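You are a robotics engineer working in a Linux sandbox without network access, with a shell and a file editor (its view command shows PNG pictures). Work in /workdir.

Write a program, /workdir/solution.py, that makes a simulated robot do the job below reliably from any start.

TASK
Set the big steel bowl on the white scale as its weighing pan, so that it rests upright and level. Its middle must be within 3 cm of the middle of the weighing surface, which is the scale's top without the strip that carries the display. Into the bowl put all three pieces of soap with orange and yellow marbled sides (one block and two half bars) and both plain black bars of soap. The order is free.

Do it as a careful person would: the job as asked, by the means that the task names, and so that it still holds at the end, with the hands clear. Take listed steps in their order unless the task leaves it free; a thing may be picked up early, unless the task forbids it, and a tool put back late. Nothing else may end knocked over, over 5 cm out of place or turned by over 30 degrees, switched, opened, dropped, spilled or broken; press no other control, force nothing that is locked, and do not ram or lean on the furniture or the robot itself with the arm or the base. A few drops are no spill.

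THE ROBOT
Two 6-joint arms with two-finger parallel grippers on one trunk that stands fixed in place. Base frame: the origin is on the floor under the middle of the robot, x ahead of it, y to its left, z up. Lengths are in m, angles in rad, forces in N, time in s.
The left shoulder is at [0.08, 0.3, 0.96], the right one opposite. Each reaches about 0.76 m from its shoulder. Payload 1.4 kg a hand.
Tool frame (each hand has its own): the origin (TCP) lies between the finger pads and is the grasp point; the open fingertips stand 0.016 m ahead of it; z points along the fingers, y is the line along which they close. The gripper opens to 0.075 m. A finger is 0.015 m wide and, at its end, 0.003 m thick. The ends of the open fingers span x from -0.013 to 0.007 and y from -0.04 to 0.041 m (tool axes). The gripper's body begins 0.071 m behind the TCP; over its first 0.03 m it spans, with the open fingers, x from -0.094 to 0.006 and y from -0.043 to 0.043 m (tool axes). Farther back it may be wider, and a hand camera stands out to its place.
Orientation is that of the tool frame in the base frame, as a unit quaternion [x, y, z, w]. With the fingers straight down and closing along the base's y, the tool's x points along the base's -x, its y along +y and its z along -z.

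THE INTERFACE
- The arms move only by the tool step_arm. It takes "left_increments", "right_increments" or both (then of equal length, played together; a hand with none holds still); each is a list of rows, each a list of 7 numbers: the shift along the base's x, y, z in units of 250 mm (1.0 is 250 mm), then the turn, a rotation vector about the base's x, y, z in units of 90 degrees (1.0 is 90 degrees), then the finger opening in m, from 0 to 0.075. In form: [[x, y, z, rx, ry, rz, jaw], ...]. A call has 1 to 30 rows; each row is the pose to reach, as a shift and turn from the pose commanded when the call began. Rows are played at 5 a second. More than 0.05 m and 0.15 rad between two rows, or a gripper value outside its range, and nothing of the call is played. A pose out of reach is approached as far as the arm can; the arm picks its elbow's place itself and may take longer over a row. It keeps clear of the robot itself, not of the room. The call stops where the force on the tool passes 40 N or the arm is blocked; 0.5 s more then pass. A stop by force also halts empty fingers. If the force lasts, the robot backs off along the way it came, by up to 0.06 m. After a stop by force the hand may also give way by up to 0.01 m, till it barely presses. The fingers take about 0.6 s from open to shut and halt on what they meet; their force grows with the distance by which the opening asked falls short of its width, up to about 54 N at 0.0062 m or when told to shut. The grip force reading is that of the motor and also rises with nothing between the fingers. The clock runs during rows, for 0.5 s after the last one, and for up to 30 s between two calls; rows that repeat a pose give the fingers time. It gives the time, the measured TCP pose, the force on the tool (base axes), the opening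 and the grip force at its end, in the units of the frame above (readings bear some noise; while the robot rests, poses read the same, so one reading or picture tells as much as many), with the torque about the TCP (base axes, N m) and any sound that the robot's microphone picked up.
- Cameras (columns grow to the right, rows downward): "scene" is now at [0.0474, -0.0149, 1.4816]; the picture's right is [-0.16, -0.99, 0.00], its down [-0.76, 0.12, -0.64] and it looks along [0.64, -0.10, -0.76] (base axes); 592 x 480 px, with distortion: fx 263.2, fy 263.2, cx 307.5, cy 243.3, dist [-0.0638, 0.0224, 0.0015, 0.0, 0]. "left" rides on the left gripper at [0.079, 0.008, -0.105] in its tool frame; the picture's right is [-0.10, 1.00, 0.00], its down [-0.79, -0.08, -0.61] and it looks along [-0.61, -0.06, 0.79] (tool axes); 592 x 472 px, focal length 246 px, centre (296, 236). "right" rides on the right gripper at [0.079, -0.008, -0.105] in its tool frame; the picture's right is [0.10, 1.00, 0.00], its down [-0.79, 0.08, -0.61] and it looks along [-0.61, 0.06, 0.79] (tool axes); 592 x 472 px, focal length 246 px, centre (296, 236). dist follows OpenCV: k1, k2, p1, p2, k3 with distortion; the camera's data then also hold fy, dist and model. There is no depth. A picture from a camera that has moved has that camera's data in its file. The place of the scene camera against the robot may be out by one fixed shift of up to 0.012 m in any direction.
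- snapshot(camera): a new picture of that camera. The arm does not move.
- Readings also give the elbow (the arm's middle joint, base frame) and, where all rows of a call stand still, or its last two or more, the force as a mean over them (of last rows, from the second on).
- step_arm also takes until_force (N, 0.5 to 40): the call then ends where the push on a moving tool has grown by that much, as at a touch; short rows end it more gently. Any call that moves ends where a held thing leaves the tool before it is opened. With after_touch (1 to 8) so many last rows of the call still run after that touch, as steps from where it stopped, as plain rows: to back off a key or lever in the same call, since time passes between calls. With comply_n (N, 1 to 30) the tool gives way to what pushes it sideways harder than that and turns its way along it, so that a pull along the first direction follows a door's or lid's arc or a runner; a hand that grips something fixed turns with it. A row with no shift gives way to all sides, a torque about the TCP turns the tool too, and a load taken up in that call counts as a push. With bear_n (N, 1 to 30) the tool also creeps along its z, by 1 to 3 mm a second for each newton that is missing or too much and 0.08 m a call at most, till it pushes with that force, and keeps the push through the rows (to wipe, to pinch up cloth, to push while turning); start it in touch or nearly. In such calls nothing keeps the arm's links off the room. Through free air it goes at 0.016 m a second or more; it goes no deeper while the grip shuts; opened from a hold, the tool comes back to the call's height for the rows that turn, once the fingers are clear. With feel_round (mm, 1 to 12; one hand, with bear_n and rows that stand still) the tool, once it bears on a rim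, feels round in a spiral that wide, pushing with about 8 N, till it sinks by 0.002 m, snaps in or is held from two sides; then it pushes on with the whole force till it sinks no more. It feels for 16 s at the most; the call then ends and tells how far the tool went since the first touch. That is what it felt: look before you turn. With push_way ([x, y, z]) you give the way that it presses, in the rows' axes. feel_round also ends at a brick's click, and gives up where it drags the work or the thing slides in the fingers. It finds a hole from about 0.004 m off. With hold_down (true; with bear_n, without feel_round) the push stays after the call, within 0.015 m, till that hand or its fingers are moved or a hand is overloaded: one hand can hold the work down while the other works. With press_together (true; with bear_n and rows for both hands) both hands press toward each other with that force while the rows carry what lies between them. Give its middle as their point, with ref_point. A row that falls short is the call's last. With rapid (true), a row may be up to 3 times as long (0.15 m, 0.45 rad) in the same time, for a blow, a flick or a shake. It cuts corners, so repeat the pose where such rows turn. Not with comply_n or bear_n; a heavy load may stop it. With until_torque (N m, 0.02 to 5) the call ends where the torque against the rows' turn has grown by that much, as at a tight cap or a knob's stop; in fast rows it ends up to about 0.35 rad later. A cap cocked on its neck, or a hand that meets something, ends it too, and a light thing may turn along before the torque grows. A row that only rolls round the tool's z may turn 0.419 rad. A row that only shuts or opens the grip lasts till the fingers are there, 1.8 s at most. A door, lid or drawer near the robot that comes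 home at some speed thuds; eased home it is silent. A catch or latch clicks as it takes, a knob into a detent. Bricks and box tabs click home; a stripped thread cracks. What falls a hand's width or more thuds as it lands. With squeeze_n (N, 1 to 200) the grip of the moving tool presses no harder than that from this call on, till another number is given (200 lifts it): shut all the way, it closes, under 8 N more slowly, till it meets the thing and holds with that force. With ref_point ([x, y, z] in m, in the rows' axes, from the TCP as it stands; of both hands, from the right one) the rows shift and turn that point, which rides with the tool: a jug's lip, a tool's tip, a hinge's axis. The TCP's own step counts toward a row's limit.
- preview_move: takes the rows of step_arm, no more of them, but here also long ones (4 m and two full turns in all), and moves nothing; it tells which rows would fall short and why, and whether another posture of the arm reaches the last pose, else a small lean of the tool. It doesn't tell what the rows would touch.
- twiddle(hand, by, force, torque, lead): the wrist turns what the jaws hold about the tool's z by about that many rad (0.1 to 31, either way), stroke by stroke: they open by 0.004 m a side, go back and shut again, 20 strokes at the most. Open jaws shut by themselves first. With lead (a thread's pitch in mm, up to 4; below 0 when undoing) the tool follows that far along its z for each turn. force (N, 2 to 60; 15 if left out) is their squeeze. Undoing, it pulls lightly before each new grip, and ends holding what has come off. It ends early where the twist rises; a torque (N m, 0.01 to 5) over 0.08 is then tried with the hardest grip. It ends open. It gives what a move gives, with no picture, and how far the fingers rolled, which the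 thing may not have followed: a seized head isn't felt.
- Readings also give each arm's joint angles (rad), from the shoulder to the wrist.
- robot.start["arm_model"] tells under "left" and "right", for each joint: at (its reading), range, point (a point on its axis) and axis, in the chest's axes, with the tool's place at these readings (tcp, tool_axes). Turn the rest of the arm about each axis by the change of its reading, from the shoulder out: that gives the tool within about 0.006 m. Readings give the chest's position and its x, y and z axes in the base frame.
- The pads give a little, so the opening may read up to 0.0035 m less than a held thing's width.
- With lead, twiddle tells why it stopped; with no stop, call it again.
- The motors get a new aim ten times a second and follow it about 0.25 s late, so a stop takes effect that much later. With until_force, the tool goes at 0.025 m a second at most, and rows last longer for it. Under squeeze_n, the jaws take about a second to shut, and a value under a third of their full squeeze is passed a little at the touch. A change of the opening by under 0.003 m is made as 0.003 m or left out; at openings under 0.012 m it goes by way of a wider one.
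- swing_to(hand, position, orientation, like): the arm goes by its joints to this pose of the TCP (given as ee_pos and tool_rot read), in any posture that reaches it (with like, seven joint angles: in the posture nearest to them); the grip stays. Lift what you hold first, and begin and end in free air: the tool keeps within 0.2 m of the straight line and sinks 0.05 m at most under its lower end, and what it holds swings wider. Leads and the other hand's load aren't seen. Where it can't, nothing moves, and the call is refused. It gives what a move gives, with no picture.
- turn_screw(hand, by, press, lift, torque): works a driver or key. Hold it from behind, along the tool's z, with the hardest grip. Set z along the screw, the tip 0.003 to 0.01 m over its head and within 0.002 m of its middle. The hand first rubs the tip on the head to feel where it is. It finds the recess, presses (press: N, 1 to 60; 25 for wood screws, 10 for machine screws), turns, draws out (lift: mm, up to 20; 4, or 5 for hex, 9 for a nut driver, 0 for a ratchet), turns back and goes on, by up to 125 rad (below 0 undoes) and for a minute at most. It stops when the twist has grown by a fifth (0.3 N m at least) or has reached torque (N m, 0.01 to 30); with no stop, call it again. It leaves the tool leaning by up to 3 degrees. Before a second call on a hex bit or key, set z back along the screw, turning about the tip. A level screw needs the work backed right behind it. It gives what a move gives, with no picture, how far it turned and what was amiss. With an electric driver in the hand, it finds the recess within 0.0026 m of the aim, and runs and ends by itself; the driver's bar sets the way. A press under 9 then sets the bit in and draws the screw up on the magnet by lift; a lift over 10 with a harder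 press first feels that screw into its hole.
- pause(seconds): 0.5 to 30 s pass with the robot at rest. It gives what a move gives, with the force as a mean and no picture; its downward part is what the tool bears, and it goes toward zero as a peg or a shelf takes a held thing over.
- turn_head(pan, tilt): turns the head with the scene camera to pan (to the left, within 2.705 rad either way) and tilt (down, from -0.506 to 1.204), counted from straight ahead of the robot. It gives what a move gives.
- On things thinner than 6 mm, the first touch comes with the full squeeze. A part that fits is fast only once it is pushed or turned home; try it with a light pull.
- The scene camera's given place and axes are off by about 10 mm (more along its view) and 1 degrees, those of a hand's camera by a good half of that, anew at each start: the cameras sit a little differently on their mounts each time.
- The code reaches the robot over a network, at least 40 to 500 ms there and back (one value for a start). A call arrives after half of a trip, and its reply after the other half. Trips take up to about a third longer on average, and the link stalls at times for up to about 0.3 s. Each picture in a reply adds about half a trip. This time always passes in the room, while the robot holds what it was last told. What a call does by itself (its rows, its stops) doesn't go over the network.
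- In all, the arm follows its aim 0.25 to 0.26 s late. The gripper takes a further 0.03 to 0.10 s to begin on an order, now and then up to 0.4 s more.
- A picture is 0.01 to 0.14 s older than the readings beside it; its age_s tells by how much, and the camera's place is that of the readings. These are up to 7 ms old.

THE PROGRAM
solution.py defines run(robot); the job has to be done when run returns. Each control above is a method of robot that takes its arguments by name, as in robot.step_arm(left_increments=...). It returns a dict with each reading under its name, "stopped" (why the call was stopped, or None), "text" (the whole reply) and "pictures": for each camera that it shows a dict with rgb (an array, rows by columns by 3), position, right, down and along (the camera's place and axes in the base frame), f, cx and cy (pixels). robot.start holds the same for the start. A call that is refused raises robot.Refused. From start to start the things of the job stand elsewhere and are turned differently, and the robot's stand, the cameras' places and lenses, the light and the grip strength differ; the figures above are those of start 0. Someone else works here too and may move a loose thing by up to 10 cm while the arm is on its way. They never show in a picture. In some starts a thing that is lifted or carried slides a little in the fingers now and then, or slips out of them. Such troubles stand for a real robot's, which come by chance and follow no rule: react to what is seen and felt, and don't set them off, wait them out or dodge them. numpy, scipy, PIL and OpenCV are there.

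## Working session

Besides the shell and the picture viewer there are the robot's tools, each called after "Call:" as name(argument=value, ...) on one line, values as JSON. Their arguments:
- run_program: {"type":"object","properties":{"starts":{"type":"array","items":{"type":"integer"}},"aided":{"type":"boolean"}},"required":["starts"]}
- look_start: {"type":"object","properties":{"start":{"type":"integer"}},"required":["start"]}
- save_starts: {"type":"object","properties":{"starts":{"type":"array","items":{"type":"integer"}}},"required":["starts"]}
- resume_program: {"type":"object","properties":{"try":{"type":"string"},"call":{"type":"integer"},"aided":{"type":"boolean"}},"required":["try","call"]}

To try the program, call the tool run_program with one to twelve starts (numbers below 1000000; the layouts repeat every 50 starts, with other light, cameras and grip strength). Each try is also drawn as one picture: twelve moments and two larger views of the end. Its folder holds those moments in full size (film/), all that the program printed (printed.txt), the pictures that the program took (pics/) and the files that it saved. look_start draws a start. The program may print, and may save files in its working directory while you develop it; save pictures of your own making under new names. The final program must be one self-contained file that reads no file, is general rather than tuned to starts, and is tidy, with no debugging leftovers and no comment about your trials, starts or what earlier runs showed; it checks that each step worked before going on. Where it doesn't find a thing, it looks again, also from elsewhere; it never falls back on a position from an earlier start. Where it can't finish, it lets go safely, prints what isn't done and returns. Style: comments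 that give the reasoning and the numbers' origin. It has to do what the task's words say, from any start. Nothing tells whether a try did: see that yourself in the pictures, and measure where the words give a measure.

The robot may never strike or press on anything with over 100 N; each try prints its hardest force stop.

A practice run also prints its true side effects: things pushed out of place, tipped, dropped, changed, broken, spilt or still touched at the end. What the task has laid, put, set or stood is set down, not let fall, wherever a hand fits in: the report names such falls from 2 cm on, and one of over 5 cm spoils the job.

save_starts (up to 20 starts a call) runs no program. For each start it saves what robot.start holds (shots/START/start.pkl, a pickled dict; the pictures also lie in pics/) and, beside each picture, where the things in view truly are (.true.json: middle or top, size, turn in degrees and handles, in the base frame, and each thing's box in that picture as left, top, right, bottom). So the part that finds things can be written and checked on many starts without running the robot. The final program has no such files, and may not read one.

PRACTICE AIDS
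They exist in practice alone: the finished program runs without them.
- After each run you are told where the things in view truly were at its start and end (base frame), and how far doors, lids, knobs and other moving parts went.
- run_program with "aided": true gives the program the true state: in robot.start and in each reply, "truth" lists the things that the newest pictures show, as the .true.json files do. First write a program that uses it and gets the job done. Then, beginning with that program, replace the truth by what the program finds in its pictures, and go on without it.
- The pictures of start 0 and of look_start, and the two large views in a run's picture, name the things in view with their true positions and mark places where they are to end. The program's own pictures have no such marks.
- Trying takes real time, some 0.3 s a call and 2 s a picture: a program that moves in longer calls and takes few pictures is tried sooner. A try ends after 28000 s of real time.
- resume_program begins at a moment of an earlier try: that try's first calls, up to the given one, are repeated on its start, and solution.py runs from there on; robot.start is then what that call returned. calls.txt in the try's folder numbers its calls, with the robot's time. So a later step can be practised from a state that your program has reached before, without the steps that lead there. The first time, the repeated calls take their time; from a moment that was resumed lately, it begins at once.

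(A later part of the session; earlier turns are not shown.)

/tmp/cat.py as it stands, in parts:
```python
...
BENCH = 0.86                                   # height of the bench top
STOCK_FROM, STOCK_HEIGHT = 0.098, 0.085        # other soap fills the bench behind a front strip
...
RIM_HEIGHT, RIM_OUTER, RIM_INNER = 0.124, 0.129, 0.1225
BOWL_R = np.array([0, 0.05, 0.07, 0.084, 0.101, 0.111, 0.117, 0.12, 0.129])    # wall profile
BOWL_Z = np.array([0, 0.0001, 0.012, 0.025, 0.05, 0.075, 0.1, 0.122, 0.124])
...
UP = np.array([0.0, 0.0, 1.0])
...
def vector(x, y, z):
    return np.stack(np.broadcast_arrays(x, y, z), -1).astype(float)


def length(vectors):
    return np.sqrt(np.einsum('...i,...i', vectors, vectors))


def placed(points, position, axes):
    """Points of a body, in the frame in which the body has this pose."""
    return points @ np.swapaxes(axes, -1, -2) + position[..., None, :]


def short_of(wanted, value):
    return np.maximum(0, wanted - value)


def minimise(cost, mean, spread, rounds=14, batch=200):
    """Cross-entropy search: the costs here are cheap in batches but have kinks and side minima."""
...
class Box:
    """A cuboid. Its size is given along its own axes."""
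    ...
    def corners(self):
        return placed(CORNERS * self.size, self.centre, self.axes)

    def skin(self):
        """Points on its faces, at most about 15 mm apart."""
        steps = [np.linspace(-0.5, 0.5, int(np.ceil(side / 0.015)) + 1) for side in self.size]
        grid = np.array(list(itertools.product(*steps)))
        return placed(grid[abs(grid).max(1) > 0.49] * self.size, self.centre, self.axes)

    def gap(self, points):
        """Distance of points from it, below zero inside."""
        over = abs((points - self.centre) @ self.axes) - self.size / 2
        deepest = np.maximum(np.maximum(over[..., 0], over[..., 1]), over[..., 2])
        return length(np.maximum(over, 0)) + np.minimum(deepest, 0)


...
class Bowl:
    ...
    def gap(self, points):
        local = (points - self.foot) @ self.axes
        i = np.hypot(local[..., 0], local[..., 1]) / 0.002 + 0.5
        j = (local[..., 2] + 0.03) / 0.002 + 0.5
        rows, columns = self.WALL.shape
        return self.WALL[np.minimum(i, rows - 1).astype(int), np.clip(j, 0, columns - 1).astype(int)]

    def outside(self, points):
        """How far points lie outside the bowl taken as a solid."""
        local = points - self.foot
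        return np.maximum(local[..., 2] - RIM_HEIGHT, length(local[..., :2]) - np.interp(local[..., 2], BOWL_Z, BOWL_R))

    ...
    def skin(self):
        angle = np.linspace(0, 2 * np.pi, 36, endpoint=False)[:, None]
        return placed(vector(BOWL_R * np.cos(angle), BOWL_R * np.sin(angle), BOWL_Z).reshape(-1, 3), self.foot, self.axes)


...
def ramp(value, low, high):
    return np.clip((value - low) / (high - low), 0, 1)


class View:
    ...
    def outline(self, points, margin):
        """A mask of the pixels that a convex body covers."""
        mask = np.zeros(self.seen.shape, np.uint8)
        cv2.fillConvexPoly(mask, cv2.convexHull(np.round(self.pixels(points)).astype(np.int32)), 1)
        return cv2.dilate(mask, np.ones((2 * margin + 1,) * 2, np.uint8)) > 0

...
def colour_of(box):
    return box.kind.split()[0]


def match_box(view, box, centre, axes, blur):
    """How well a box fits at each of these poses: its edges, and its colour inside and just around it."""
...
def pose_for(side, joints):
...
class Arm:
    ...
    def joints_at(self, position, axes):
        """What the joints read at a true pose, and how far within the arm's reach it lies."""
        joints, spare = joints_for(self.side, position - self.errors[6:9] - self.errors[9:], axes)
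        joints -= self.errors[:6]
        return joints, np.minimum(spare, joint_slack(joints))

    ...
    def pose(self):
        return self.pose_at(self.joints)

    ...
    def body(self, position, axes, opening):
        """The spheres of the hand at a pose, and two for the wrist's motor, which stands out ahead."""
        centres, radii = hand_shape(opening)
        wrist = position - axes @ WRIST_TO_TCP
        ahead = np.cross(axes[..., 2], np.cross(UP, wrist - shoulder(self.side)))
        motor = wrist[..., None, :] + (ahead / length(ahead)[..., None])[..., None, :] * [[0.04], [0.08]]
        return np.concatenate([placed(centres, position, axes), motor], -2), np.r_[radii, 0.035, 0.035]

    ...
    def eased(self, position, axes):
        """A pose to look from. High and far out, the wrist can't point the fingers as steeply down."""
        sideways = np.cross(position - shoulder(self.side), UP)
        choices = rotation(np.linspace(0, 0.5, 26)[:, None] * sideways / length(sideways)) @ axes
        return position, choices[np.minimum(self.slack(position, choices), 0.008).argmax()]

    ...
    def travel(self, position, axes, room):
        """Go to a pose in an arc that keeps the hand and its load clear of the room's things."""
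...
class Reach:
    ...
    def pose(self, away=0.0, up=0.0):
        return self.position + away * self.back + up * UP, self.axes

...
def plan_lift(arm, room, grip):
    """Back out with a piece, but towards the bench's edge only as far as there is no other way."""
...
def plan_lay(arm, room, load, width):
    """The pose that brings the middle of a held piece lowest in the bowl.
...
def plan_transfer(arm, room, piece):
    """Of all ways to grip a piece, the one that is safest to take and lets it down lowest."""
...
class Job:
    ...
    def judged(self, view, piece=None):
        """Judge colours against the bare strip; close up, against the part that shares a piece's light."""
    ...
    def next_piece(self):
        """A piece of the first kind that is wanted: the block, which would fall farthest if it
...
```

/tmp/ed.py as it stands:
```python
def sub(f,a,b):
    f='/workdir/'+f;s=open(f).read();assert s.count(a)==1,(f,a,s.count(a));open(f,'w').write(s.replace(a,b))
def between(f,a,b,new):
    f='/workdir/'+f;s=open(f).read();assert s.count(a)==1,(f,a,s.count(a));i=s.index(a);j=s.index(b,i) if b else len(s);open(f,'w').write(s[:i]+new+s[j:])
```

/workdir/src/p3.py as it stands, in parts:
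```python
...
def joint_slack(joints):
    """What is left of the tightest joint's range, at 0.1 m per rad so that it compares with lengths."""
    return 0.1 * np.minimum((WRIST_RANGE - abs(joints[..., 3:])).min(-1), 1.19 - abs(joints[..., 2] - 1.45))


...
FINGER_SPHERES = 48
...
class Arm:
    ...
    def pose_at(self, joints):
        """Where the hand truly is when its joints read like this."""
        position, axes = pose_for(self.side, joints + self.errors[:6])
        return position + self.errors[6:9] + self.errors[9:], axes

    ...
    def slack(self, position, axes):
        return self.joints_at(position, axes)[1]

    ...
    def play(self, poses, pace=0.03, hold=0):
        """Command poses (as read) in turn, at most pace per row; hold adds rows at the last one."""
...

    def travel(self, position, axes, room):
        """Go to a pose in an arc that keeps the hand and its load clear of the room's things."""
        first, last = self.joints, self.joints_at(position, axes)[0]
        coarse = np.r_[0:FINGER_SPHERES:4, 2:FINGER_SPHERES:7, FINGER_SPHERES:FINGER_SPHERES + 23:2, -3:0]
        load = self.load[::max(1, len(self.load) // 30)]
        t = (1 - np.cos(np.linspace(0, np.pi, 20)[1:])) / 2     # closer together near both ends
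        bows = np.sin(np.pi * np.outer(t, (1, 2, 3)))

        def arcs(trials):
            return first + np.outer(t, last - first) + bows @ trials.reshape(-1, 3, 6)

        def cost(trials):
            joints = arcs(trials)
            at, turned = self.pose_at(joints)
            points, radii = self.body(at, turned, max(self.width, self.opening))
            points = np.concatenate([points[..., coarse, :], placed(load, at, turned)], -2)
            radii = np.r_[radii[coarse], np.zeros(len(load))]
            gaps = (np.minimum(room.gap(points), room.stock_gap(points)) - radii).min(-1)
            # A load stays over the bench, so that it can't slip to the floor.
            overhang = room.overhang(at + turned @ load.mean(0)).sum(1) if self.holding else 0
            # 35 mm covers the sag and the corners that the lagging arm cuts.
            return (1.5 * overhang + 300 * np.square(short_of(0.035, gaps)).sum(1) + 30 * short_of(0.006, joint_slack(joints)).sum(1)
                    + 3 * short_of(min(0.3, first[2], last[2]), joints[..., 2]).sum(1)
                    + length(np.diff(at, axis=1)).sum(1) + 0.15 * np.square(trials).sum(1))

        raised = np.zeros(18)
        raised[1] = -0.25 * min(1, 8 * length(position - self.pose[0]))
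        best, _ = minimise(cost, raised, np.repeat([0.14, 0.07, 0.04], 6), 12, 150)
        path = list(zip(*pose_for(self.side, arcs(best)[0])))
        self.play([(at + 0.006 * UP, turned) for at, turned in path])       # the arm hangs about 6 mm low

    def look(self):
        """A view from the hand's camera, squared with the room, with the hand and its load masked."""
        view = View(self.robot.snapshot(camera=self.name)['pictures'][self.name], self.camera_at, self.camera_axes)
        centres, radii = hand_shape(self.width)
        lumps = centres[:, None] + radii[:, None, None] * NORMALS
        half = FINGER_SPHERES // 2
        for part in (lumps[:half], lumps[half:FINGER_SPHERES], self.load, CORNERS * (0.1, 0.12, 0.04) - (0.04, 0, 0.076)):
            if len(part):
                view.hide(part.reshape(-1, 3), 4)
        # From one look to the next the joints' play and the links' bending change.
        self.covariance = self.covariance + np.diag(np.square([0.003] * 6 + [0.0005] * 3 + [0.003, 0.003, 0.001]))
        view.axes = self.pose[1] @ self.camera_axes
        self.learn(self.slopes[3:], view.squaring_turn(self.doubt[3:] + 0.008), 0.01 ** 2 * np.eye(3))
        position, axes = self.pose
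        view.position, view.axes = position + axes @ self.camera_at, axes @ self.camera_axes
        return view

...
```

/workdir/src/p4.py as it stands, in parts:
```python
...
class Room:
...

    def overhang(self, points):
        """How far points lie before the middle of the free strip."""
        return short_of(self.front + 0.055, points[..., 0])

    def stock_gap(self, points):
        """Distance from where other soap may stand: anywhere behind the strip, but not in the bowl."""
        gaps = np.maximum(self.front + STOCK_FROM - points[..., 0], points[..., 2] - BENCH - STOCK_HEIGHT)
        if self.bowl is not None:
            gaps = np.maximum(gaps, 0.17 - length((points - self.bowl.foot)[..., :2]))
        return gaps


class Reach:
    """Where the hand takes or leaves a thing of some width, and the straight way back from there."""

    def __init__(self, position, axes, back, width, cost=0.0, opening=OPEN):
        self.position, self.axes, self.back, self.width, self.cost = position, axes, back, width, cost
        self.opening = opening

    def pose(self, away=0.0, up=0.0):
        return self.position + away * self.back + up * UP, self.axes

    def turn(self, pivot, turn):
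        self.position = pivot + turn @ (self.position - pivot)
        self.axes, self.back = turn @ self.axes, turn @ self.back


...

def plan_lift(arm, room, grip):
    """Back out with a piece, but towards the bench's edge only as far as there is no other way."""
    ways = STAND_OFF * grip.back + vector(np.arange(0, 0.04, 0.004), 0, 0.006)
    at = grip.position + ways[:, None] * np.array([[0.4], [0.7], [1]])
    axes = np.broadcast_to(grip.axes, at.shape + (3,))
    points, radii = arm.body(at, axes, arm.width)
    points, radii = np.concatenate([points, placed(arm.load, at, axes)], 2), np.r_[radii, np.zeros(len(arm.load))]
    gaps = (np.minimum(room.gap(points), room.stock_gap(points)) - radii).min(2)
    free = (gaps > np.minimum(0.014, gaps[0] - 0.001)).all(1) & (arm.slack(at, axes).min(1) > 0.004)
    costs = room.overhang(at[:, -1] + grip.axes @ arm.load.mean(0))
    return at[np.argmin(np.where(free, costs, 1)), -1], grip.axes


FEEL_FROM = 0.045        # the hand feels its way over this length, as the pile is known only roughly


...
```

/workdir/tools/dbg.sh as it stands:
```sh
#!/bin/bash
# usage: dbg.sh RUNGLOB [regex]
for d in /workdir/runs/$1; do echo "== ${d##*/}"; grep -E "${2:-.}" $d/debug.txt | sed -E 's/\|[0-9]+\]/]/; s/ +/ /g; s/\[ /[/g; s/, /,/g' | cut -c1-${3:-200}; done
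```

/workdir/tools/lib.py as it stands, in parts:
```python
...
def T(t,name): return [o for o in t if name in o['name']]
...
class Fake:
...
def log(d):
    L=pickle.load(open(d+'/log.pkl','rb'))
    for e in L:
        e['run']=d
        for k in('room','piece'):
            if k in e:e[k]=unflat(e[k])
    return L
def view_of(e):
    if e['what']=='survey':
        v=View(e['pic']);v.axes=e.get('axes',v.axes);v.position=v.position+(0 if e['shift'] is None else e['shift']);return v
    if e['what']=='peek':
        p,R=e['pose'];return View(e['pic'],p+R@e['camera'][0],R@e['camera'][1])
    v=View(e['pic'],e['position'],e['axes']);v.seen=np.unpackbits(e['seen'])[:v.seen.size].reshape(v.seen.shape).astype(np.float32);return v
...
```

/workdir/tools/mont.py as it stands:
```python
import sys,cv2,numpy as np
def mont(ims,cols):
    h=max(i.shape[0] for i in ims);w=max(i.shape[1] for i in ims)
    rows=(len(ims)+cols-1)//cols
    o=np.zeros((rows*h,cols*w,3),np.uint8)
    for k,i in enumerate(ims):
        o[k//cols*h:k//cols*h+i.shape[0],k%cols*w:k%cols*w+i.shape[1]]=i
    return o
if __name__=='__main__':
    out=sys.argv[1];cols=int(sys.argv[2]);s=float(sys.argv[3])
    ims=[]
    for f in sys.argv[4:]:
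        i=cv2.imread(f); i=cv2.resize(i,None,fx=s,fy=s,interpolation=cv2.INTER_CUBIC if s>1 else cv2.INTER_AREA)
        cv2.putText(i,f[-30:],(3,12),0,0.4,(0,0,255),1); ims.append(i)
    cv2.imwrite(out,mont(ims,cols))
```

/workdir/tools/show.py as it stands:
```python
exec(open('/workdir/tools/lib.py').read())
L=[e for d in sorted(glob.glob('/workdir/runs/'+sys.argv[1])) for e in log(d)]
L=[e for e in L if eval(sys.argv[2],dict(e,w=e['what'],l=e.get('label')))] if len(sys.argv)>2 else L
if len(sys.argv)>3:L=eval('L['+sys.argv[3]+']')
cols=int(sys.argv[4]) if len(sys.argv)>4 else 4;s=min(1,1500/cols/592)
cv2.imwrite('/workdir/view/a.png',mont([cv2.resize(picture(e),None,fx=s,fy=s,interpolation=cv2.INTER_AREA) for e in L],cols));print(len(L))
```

View /workdir/view/a.png

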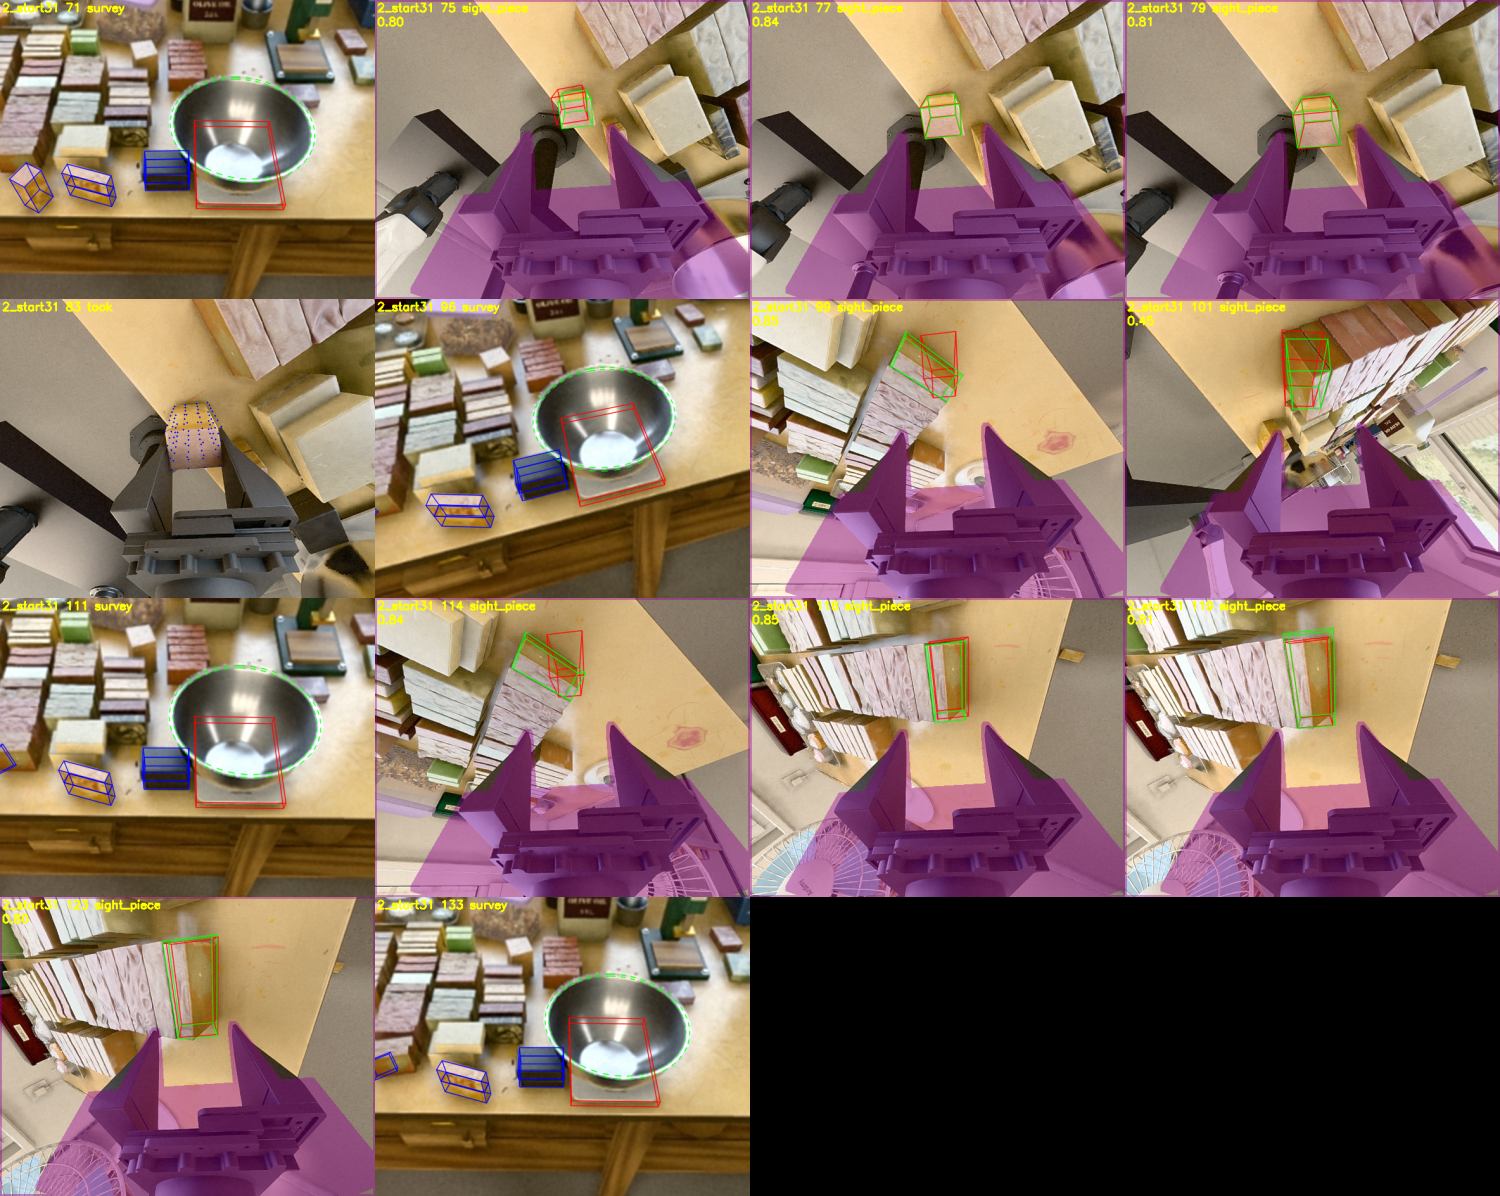

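```bash
cd /workdir; cat > /tmp/b1.py <<'EOF'
exec(open('/workdir/tools/lib.py').read())
runs=sys.argv[1].split(',');S_=700;ims=[]
for c,run in enumerate(runs):
    im=np.full((380,430,3),255,np.uint8)
    def line(u,v,row,col,dots=False):
        P=np.c_[(np.array(u)+.5)*S_,(0.06-np.array(v))*S_ if row==0 else 370-np.array(v)*S_].astype(np.int32);cv2.polylines(im,[P],False,col,1,cv2.LINE_AA)
        if dots:[cv2.circle(im,tuple(map(int,p)),2,col,-1) for p in P]
    L=log('/workdir/runs/'+run)
    S=[e for e in L if e['what']=='survey' and 'label' not in e and length(e['room'].bowl.foot-e['room'].pan)<.03 and e['room'].pieces]
    job=Job(Fake(0));arm=job.left
    for k,e in enumerate(S):
        room=job.room=e['room'];piece=job.next_piece();arm.load=np.zeros((0,3))
        g=plan_transfer(arm,room,piece);room.pieces.remove(piece)
        arm.load=(piece.skin()-g.position)@g.axes;arm.width=arm.held_width=g.width;arm.opening=0
        P=[g.pose(),plan_lift(arm,room,g)];arm.joints=arm.joints_at(*P[-1])[0]
        lay=plan_lay(arm,room,arm.load,g.width);lowest=placed(arm.load,*lay.pose())[:,2].min()
        above=arm.eased(*lay.pose((room.bowl.foot[2]+RIM_HEIGHT+0.02-lowest)/lay.back[2]))
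        arm.play=lambda poses,*a,**k:P.extend(poses)
        t=time.time();arm.travel(*above,room);t=time.time()-t
        X=np.array([placed(arm.load,*p) for p in P])-room.pan*(1,1,0)-UP*BENCH
        col=[(0,0,255),(0,160,255),(0,180,0),(255,0,0),(160,0,160),(0,0,0),(0,0,0)][k]
        m=X.mean(1);line(-m[:,1],m[:,0],0,col,1);line(-m[:,1],X[:,:,2].min(1),1,col,1)
        gaps=[room.gap(placed(arm.load,*p)).min() for p in P[4:]];B=[arm.body(*p,g.width) for p in P[4:]]
        print(run,piece.kind,'t %.1f len %.0f'%(t,1000*length(np.diff(m,axis=0)).sum()),'mingap %.0f %.0f'%(1000*min(gaps),1000*min((room.gap(p)-r).min() for p,r in B)))
    a=np.linspace(0,7,99);b=room.bowl.foot-room.pan;K=(0,0,0)
    line(-b[1]+.129*np.cos(a),b[0]+.129*np.sin(a),0,K);line([-.5,.1],[-.114]*2,0,K);line([-.5,-.25,-.25,-.17],[-.016,-.016,.02,.02],0,K);line(-BOWL_R-b[1],BOWL_Z+.018,1,K)
    for z in(0,.1,.2):line([-.5,.1],[z,z],1,(200,200,200))
    ims.append(im)
cv2.imwrite('/workdir/view/a.png',np.hstack(ims))
EOF
python /tmp/b1.py 021_start28,022_start35,021_start30
```

```text
021_start28 marbled block t 0.5 len 612 mingap 41 36
021_start28 marbled half bar t 0.6 len 396 mingap 40 36
021_start28 marbled half bar t 0.6 len 436 mingap 41 26
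021_start28 black bar t 0.5 len 437 mingap 24 36
021_start28 black bar t 0.5 len 619 mingap 27 36
022_start35 marbled block t 0.6 len 513 mingap 42 36
022_start35 marbled half bar t 0.6 len 413 mingap 28 36
022_start35 marbled half bar t 0.5 len 418 mingap 30 25
022_start35 black bar t 0.4 len 424 mingap 18 36
022_start35 black bar t 0.5 len 709 mingap 26 36
021_start30 marbled block t 0.5 len 550 mingap 43 36
021_start30 marbled half bar t 0.5 len 372 mingap 28 36
021_start30 marbled half bar t 0.5 len 393 mingap 30 30
021_start30 black bar t 0.5 len 469 mingap 31 36
021_start30 black bar t 0.4 len 670 mingap 25 36
```

View /workdir/view/a.png

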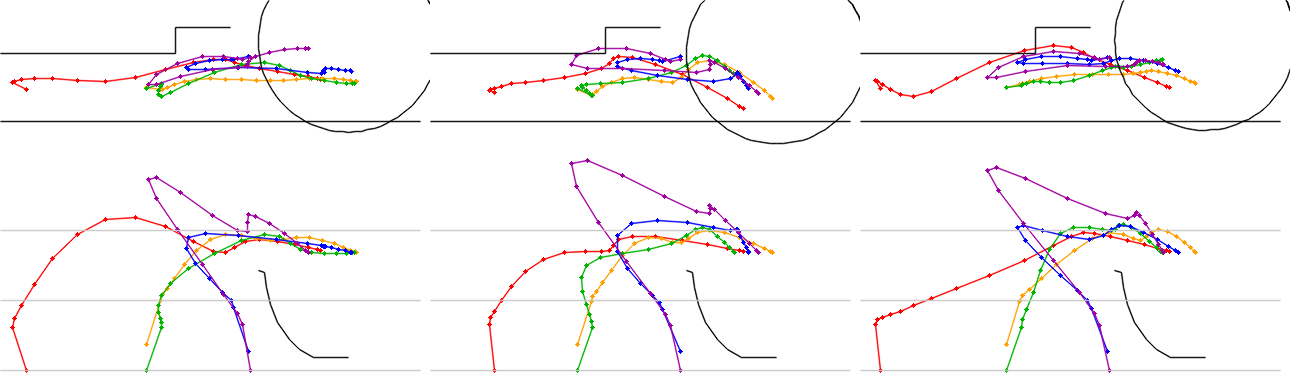

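```bash
cd /workdir; cat > /tmp/b2.py <<'EOF'
exec(open('/workdir/tools/lib.py').read())
E=[];F=[]
for d in sorted(glob.glob('/workdir/runs/02[012]_*')):
    M,P=pickle.load(open(d+'/moves.pkl','rb'))
    for a,b in zip(P,P[1:]):
        if b[0]==1 and b[3] and a[3] and not b[4]:
            s=pose_for(1,b[1])[0]-pose_for(1,a[1])[0]
            if length(s)>.12:E.append(b[6])
        if b[0]==1 and b[3] and not a[3]:F.append(b[6])
for X in(E,F):
    X=np.array(X)*1000;print(len(X),np.percentile(X,[0,5,50,95,100],axis=0).round())
EOF
python /tmp/b2.py; cat /tmp/ed.py
```

```text
101 [[-15. -14. -58.]
 [  1.  -7.  -1.]
 [  3.  -4.   4.]
 [  6.  -2.  10.]
 [  7.   4.  21.]]
105 [[-1. -4. -1.]
 [ 0. -4. -1.]
 [ 2. -1.  3.]
 [ 6.  2. 19.]
 [ 7.  4. 25.]]
def sub(f,a,b):
    f='/workdir/'+f;s=open(f).read();assert s.count(a)==1,(f,a,s.count(a));open(f,'w').write(s.replace(a,b))
def between(f,a,b,new):
    f='/workdir/'+f;s=open(f).read();assert s.count(a)==1,(f,a,s.count(a));i=s.index(a);j=s.index(b,i) if b else len(s);open(f,'w').write(s[:i]+new+s[j:])
```

```bash
cd /workdir; cp -r src /tmp/src_v4; cat > /tmp/e1.py <<'EOF'
exec(open('/tmp/ed.py').read())
between('src/p3.py','    def travel(self','    def look(self','''    def travel(self, position, axes, room):
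        """Go to a pose in an arc that keeps the hand and its load clear of the room's things."""
        first, last = self.joints, self.joints_at(position, axes)[0]
        coarse = np.r_[0:FINGER_SPHERES:4, 2:FINGER_SPHERES:7, FINGER_SPHERES:FINGER_SPHERES + 23:2, -3:0]
        load = self.load[::max(1, len(self.load) // 30)]
        t = (1 - np.cos(np.linspace(0, np.pi, 21))) / 2         # closer together near both ends
        # The arc is the joints' straight way plus three bows. The wrist keeps the hand's attitude
        # against the bows of the three big joints, and has one bow of its own.
        keeping = np.c_[np.eye(3), [0, -1, -1], np.zeros((3, 2))]
        bows = np.array([np.outer(np.sin(waves * np.pi * t), joints) for waves, some in
                         ((1, keeping), (2, keeping), (3, keeping), (1, np.eye(6)[3:])) for joints in some])

        def arcs(trials):
            return first + np.outer(t, last - first) + np.tensordot(trials, bows, 1)

        def cost(trials):
            joints = arcs(trials)
            at, turned = self.pose_at(joints)
            points, radii = self.body(at, turned, max(self.width, self.opening))
            points, radii = points[..., coarse, :], radii[coarse]
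            gaps = (np.minimum(room.gap(points), room.stock_gap(points)) - radii).min(-1)
            steps, risk = length(np.diff(at, axis=1)), 0
            if self.holding:
                points = placed(load, at, turned)
                gaps = np.minimum(gaps, np.minimum(room.gap(points), room.stock_gap(points) + 0.02).min(-1))
                risk = room.drop_risk(at + turned @ load.mean(0))[:, 1:]
            # 35 mm covers the sag, a load that droops, and the corners that the lagging arm cuts.
            # Near an end that has less room, the hand only has to draw away steadily.
            margins = np.minimum(0.035, np.minimum(*(gaps[:, end] + 0.3 * length(at - at[:, end]) for end in ([0], [-1]))))
            return ((steps * (1 + risk) + 6 * steps ** 2).sum(1) + 400 * np.square(short_of(margins, gaps)).sum(1)
                    + 30 * short_of(0.006, joint_slack(joints)).sum(1) + 0.15 * np.square(trials).sum(1)
                    + 3 * short_of(min(0.3, first[2], last[2]), joints[..., 2]).sum(1))

        raised = np.zeros(12)
        raised[1] = -0.2 * min(1, 8 * length(position - self.pose[0]))
        best, _ = minimise(cost, raised, np.repeat([0.14, 0.07, 0.04, 0.14], 3), 20, 150)
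        path = list(zip(*pose_for(self.side, arcs(best)[1:])))
        self.play([(at + 0.006 * UP, turned) for at, turned in path])       # the arm hangs about 6 mm low

''')
between('src/p4.py','    def overhang(self','    def stock_gap','''    def drop_risk(self, points):
        """What harm a piece could do that slipped here: it should be low, and over the bowl or the
        middle of the free strip, from where it reaches neither the floor nor the stock."""
        aside = points[..., 0] - self.front - 0.058
        beside_bowl = ramp(length((points - self.bowl.foot)[..., :2]), 0.07, 0.11)
        return 10 * (points[..., 2] - BENCH) + beside_bowl * np.maximum(-80 * aside, 40 * aside)

''')
sub('src/p4.py','costs = room.overhang(at[:, -1] + grip.axes @ arm.load.mean(0))','costs = room.drop_risk(at[:, -1] + grip.axes @ arm.load.mean(0))')
sub('src/p4.py','np.where(free, costs, 1)','np.where(free, costs, np.inf)')
EOF
python /tmp/e1.py; python /tmp/b1.py 021_start28,022_start35,021_start30
```

```text
021_start28 marbled block t 0.8 len 531 mingap 35 36
021_start28 marbled half bar t 0.8 len 319 mingap 39 23
021_start28 marbled half bar t 1.0 len 382 mingap 37 20
021_start28 black bar t 0.9 len 356 mingap 2 36
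021_start28 black bar t 0.9 len 276 mingap -3 14
022_start35 marbled block t 0.9 len 469 mingap 37 36
022_start35 marbled half bar t 1.0 len 376 mingap 30 32
022_start35 marbled half bar t 0.9 len 334 mingap 29 15
022_start35 black bar t 0.8 len 334 mingap 6 36
022_start35 black bar t 0.9 len 357 mingap -2 36
021_start30 marbled block t 0.9 len 504 mingap 37 36
021_start30 marbled half bar t 0.9 len 349 mingap 28 31
021_start30 marbled half bar t 0.9 len 351 mingap 29 24
021_start30 black bar t 0.8 len 330 mingap 5 36
021_start30 black bar t 0.9 len 359 mingap -2 36
```

View /workdir/view/a.png

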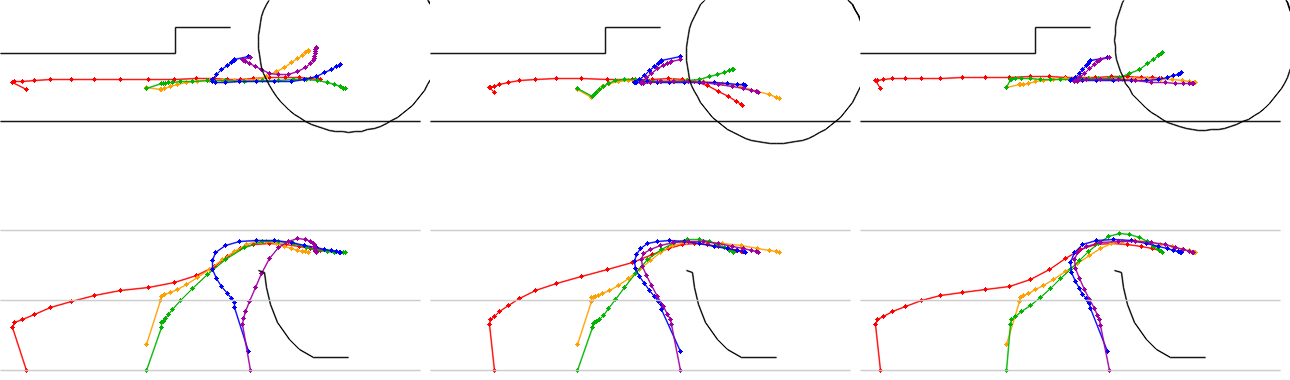

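```bash
cd /workdir; cat > /tmp/e1.py <<'EOF'
exec(open('/tmp/ed.py').read())
sub('src/p3.py','gaps = (np.minimum(room.gap(points), room.stock_gap(points)) - radii).min(-1)','gaps = (room.clearance(points) - radii).min(-1)')
sub('src/p3.py','''                points = placed(load, at, turned)
                gaps = np.minimum(gaps, np.minimum(room.gap(points), room.stock_gap(points) + 0.02).min(-1))
''','''                gaps = np.minimum(gaps, room.clearance(placed(load, at, turned), nearer_stock=0.02).min(-1))
''')
between('src/p4.py','    def stock_gap','class Reach','''    def stock_gap(self, points):
        """Distance from where other soap may stand: anywhere behind the strip, but not by the bowl."""
        gaps = np.maximum(self.front + STOCK_FROM - points[..., 0], points[..., 2] - BENCH - STOCK_HEIGHT)
        return np.maximum(gaps, 0.17 - length((points - self.bowl.foot)[..., :2]))

    def clearance(self, points, nearer_stock=0.0):
        """Distance from all that a passing hand must avoid. Here the bowl counts as solid."""
        return np.min([self.gap(points), self.stock_gap(points) + nearer_stock, 3 * self.bowl.outside(points)], 0)


''')
between('src/p4.py','def plan_lift','FEEL_FROM =','''def plan_lift(arm, room, grip):
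    """Raise a piece by 4 cm: steeply, so as not to drag it, and away from what hangs over it."""
    x, y = np.mgrid[-0.032:0.033:0.004, -0.032:0.033:0.004].reshape(2, -1)
    shares = np.array([0.4, 0.7, 1])
    at = grip.position + vector(x, y, 0.04)[:, None] * shares[:, None]
    axes = np.broadcast_to(grip.axes, at.shape + (3,))
    points, radii = arm.body(at, axes, arm.width)
    points, radii = np.concatenate([points, placed(arm.load, at, axes)], 2), np.r_[radii, np.zeros(len(arm.load))]
    costs = (4 * short_of(0.025 * shares, (room.gap(points) - radii).min(2)) + 6 * short_of(0.006, arm.slack(at, axes))
             + short_of(0.01, (room.stock_gap(points) - radii).min(2))).sum(1)
    costs += 0.012 * room.drop_risk(at[:, -1] + grip.axes @ arm.load.mean(0)) + 20 * (x * x + y * y)
    return at[costs.argmin(), -1], grip.axes


''')
EOF
python /tmp/e1.py; sed -i 's/for p in P\[4:\]\];B/for p in P[1:]];B/; s/for p in P\[4:\]\]$/for p in P[1:]]/; s/1000\*min(gaps),1000\*min((room.gap(p)-r).min() for p,r in B)))/1000*min(gaps),1000*min((room.gap(p)-r).min() for p,r in B)),"lift",np.round(1000*(P[1][0]-P[0][0])),np.round(1000*np.array(gaps[::2])).astype(int))/' /tmp/b1.py; python /tmp/b1.py 021_start28,022_start35,021_start25
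```

```text
021_start28 marbled block t 1.0 len 495 mingap 35 36 lift [12.  0. 40.] [40 50 64 53 38 66 47 35 46 53 56]
021_start28 marbled half bar t 1.0 len 330 mingap 39 27 lift [ 8.  8. 40.] [40 51 66 66 54 39 43 44 41 42 42]
021_start28 marbled half bar t 1.0 len 389 mingap 37 33 lift [12.  0. 40.] [40 52 44 58 41 38 40 42 40 40 40]
021_start28 black bar t 0.9 len 356 mingap 17 36 lift [-32.  32.  40.] [19 19 19 32 40 41 41 40 40 41 41]
021_start28 black bar t 0.9 len 381 mingap 22 36 lift [-32.  32.  40.] [27 23 24 32 30 36 41 43 36 34 33]
022_start35 marbled block t 1.0 len 454 mingap 29 36 lift [16.  0. 40.] [40 44 39 36 47 65 29 33 38 52 53]
022_start35 marbled half bar t 1.0 len 378 mingap 30 25 lift [12.  4. 40.] [40 50 62 66 57 37 39 38 42 35 30]
022_start35 marbled half bar t 1.1 len 339 mingap 29 25 lift [12.  4. 40.] [40 53 50 58 58 39 41 41 35 30 29]
022_start35 black bar t 0.9 len 325 mingap 9 36 lift [-32.  32.  40.] [ 9 13 16 29 38 43 41 41 38 36 35]
022_start35 black bar t 0.9 len 391 mingap 18 36 lift [-32.  32.  40.] [21 20 21 24 22 36 40 41 35 29 26]
021_start25 marbled block t 0.9 len 491 mingap 31 36 lift [16.  0. 40.] [40 40 37 37 41 54 49 31 44 58 58]
021_start25 marbled half bar t 1.1 len 321 mingap 39 27 lift [ 8.  0. 40.] [40 49 58 66 50 39 41 42 40 41 40]
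021_start25 marbled half bar t 1.0 len 391 mingap 37 32 lift [ 8.  0. 40.] [40 52 40 58 37 39 44 41 41 45 45]
021_start25 black bar t 1.0 len 366 mingap 17 36 lift [-32.  32.  40.] [19 19 22 22 31 39 41 43 38 40 41]
021_start25 black bar t 1.0 len 354 mingap 21 36 lift [-32.  28.  40.] [25 22 22 28 30 36 43 43 35 30 27]
021_start25 black bar t 0.9 len 380 mingap 23 36 lift [-24.  28.  40.] [27 23 27 27 34 38 47 47 39 35 35]
```

View /workdir/view/a.png

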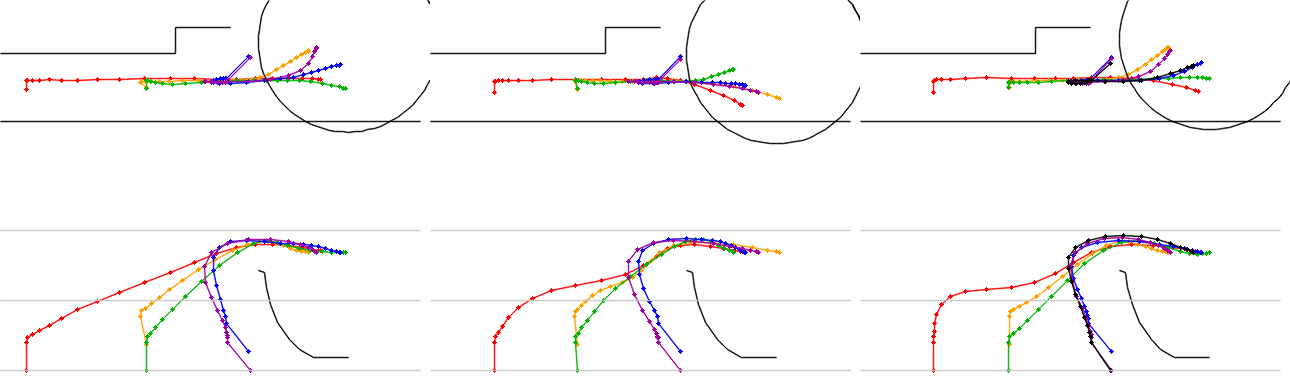

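```bash
cd /workdir; cat > /tmp/b3.py <<'EOF'
exec(open('/workdir/tools/lib.py').read())
job=Job(Fake(0));rows=[];tiles=[]
for d in sorted(glob.glob('/workdir/runs/02[12]_*')):
    for e in log(d):
        if e['what']!='sight_piece' or colour_of(e['piece'])!='marbled' or not e['fits']:continue
        job.room=e['room'];p=e['piece'];v=job.judged(view_of(e),p)
        pv,sc,tu,sh,(ax,size)=max(e['fits'],key=lambda f:f[1])
        b=Box(p.kind,pv+sh,ax,size);m=[x[0] for x in match_box(v,b,b.centre[None],ax[None],0)]
        crust=v.colours['crust'];v.colours['crust']=crust*0;m2=match_box(v,b,b.centre[None],ax[None],0)[1][0]
        true=[o for o in T(e['truth'],'marbled') if length(np.array(o['centre'])-b.centre)<.035]
        mask=v.outline(b.corners(),0)&(v.seen>.5);c=v.rgb[mask];w=v.colours['marbled'][mask]>.3
        col=np.median(c[w],0) if w.sum()>10 else np.zeros(3)+.01
        rows.append((bool(true),d[-7:],e['call'],sc,*m,m2,*np.log(col[:2]/col[1:]),col[0]))
for t in(True,False):
    X=np.array([r[3:] for r in rows if r[0]==t]);print(t,len(X));print(np.percentile(X,[0,2,10,50,90,100],axis=0).round(2))
for r in rows:
    if not r[0] or r[5]<.6:print(r[:3],np.round(r[3:],2))
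EOF
python /tmp/b3.py
```

```text
True 107
[[0.43 0.28 0.3  0.   0.   0.   0.   0.01]
 [0.58 0.33 0.36 0.   0.   0.   0.   0.01]
 [0.68 0.37 0.62 0.   0.04 0.27 0.66 0.39]
 [0.81 0.45 0.77 0.08 0.43 0.37 1.22 0.55]
 [0.9  0.52 0.89 0.22 0.89 0.43 1.95 0.8 ]
 [0.98 0.68 0.91 0.48 0.91 0.48 2.43 0.93]]
False 22
[[0.26 0.16 0.3  0.   0.   0.32 1.01 0.44]
 [0.27 0.17 0.31 0.   0.   0.32 1.01 0.44]
 [0.33 0.18 0.39 0.   0.06 0.37 1.12 0.44]
 [0.81 0.48 0.66 0.   0.32 0.49 1.51 0.52]
 [0.88 0.55 0.72 0.05 0.44 0.6  2.18 0.61]
 [0.88 0.62 0.74 0.15 0.55 0.61 2.34 0.69]]
(True, 'start25', 140) [0.69 0.42 0.6  0.05 0.49 0.37 1.59 0.58]
(False, 'start27', 84) [0.69 0.44 0.56 0.05 0.53 0.32 1.02 0.62]
(True, 'start27', 86) [0.47 0.35 0.3  0.11 0.12 0.37 1.   0.73]
(True, 'start27', 88) [0.43 0.34 0.31 0.16 0.1  0.35 1.01 0.55]
(False, 'start29', 168) [0.69 0.43 0.55 0.04 0.55 0.32 1.18 0.69]
(True, 'start30', 157) [0.68 0.4  0.57 0.06 0.56 0.36 0.99 0.74]
(False, 'start31', 99) [0.85 0.52 0.66 0.   0.39 0.49 1.34 0.56]
(False, 'start31', 101) [0.45 0.21 0.55 0.02 0.39 0.56 1.6  0.54]
(False, 'start31', 114) [0.84 0.53 0.62 0.   0.37 0.49 1.4  0.52]
(False, 'start31', 116) [0.85 0.52 0.68 0.   0.4  0.45 1.44 0.55]
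(False, 'start31', 119) [0.81 0.48 0.72 0.   0.44 0.46 1.5  0.56]
(False, 'start31', 123) [0.8  0.47 0.67 0.   0.39 0.5  1.57 0.5 ]
(False, 'start31', 326) [0.88 0.62 0.74 0.15 0.   0.41 1.12 0.61]
(False, 'start31', 328) [0.49 0.21 0.68 0.07 0.12 0.61 2.34 0.45]
(False, 'start31', 335) [0.88 0.55 0.67 0.   0.31 0.5  1.44 0.58]
(False, 'start31', 337) [0.26 0.19 0.3  0.01 0.06 0.6  2.05 0.44]
(False, 'start31', 344) [0.86 0.54 0.66 0.   0.28 0.49 1.45 0.55]
(False, 'start31', 347) [0.29 0.16 0.32 0.   0.15 0.6  2.18 0.44]
(False, 'start31', 354) [0.83 0.49 0.7  0.   0.33 0.5  1.5  0.52]
(False, 'start31', 356) [0.58 0.27 0.7  0.   0.   0.37 1.01 0.48]
(False, 'start31', 363) [0.84 0.48 0.73 0.   0.34 0.5  1.52 0.53]
(False, 'start31', 365) [0.32 0.18 0.38 0.   0.19 0.6  2.18 0.44]
(False, 'start31', 372) [0.85 0.5  0.72 0.   0.34 0.49 1.52 0.53]
(False, 'start31', 374) [0.39 0.17 0.52 0.   0.25 0.6  2.18 0.44]
(False, 'start31', 381) [0.88 0.56 0.67 0.   0.3  0.48 1.54 0.5 ]
(False, 'start31', 383) [0.36 0.22 0.46 0.02 0.08 0.58 1.99 0.46]
(True, 'start32', 225) [0.58 0.34 0.52 0.09 0.52 0.28 0.77 0.76]
(True, 'start32', 228) [0.6  0.36 0.5  0.05 0.5  0.28 0.8  0.68]
(True, 'start35', 49) [0.75 0.47 0.53 0.   0.12 0.31 0.86 0.67]
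(True, 'start35', 51) [0.68 0.48 0.36 0.   0.21 0.31 0.94 0.67]
(True, 'start35', 55) [0.72 0.52 0.38 0.   0.2  0.32 0.95 0.71]
```

```bash
cd /workdir; python tools/show.py '02[12]_*' "w=='sight_piece' and (run[-2:],call) in [('27',84),('27',86),('27',88),('29',168),('32',225),('32',228),('35',51),('31',326)]" : 4; tools/dbg.sh '022_start32' '^\[2[1-4][0-9]' 200
```

```text
8
== 022_start32
[210] peek took ('mar',[497,209,881],-90.0,8)
[210] lift [5 -21 60] from edge 56
[211] DROP at [-61 277 928]
[213] SETBACK the load slipped out of the fingers ['transfer','pick','lift','move','_dropplay','play'] [[493,170,935],[252,-500,1107]]
[217] SURVEY pile 2 bowl [0 7 0] lack[-21,147,874]92/27 lack[-21,147,900]92/27 half[-44,278,878]67/37
[217] truth steb[559,-71,940](108,0) marh[577,-34,911](-175,35) marh[515,191,882](-91,33) marb[559,-78,898](92,90) tarr[540,67,900](-90,0) tarr[536,61,873](-90,0)
[217] GRIP marbled half bar rel [-10 -24 19] p[508 170 897] head -110 tilt 6 bank 3 w 22 50 at [-44 278 878] 67 0.0 back [-0.129 -0.172 0.977] cost 0.077
[221] piece 0.75[-5 -3 -12]5 0.86[1 -8 -32]6/20 0.82[2 2 -5]2/3 err [0 1 1] [2.3 -0.1 1.9]
[221] GRIP marbled half bar rel [-8 -25 11] p[504 169 889] head -95 tilt 16 bank 15 w 22 50 at [-50 278 878] 72 0.0 back [-0.291 -0.058 0.955] cost 0.089
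[223] piece 0.62[1 -3 -10]1 err [1 0 2] [1.8 0.6 2.1]
[225] piece 0.58[2 -4 -8]0 err [0 1 3] [1.8 0.6 2.1]
[228] piece 0.60[2 -1 -5]0 err [-1 0 4] [1.7 0.6 1.8]
[232] SETBACK the fingers shut to 39 mm instead of 22 mm ['transfer','pick','take'] [[505,169,888],[252,-500,1107]]
[237] SURVEY pile 2 bowl [0 7 0] lack[-21,147,874]92/27 lack[-21,147,900]92/27 half[-47,275,871]72/22
[237] truth steb[559,-71,940](108,0) marh[577,-34,911](-175,35) marh[514,193,871](-109,90) marb[559,-78,898](92,90) tarr[540,67,900](-90,0) tarr[536,61,873](-90,0)
[237] GRIP marbled half bar rel [-8 -24 12] p[508 167 883] head 68 tilt 34 bank -1 w 37 51 at [-47 275 871] 72 0.0 back [0.052 0.192 0.98 ] cost 0.084
[240] piece 0.83[-3 -5 3]0 0.83[3 6 -15]4/15 0.83[-1 -1 3]0 err [5 -1 1] [1.6 -1.4 1.1]
[243] piece 0.79[1 -2 2]0 err [5 0 1] [1.6 -1.5 1.2]
[245] piece 0.78[0 -1 0]-1 err [5 1 2] [1.5 -1.6 1.3]
```

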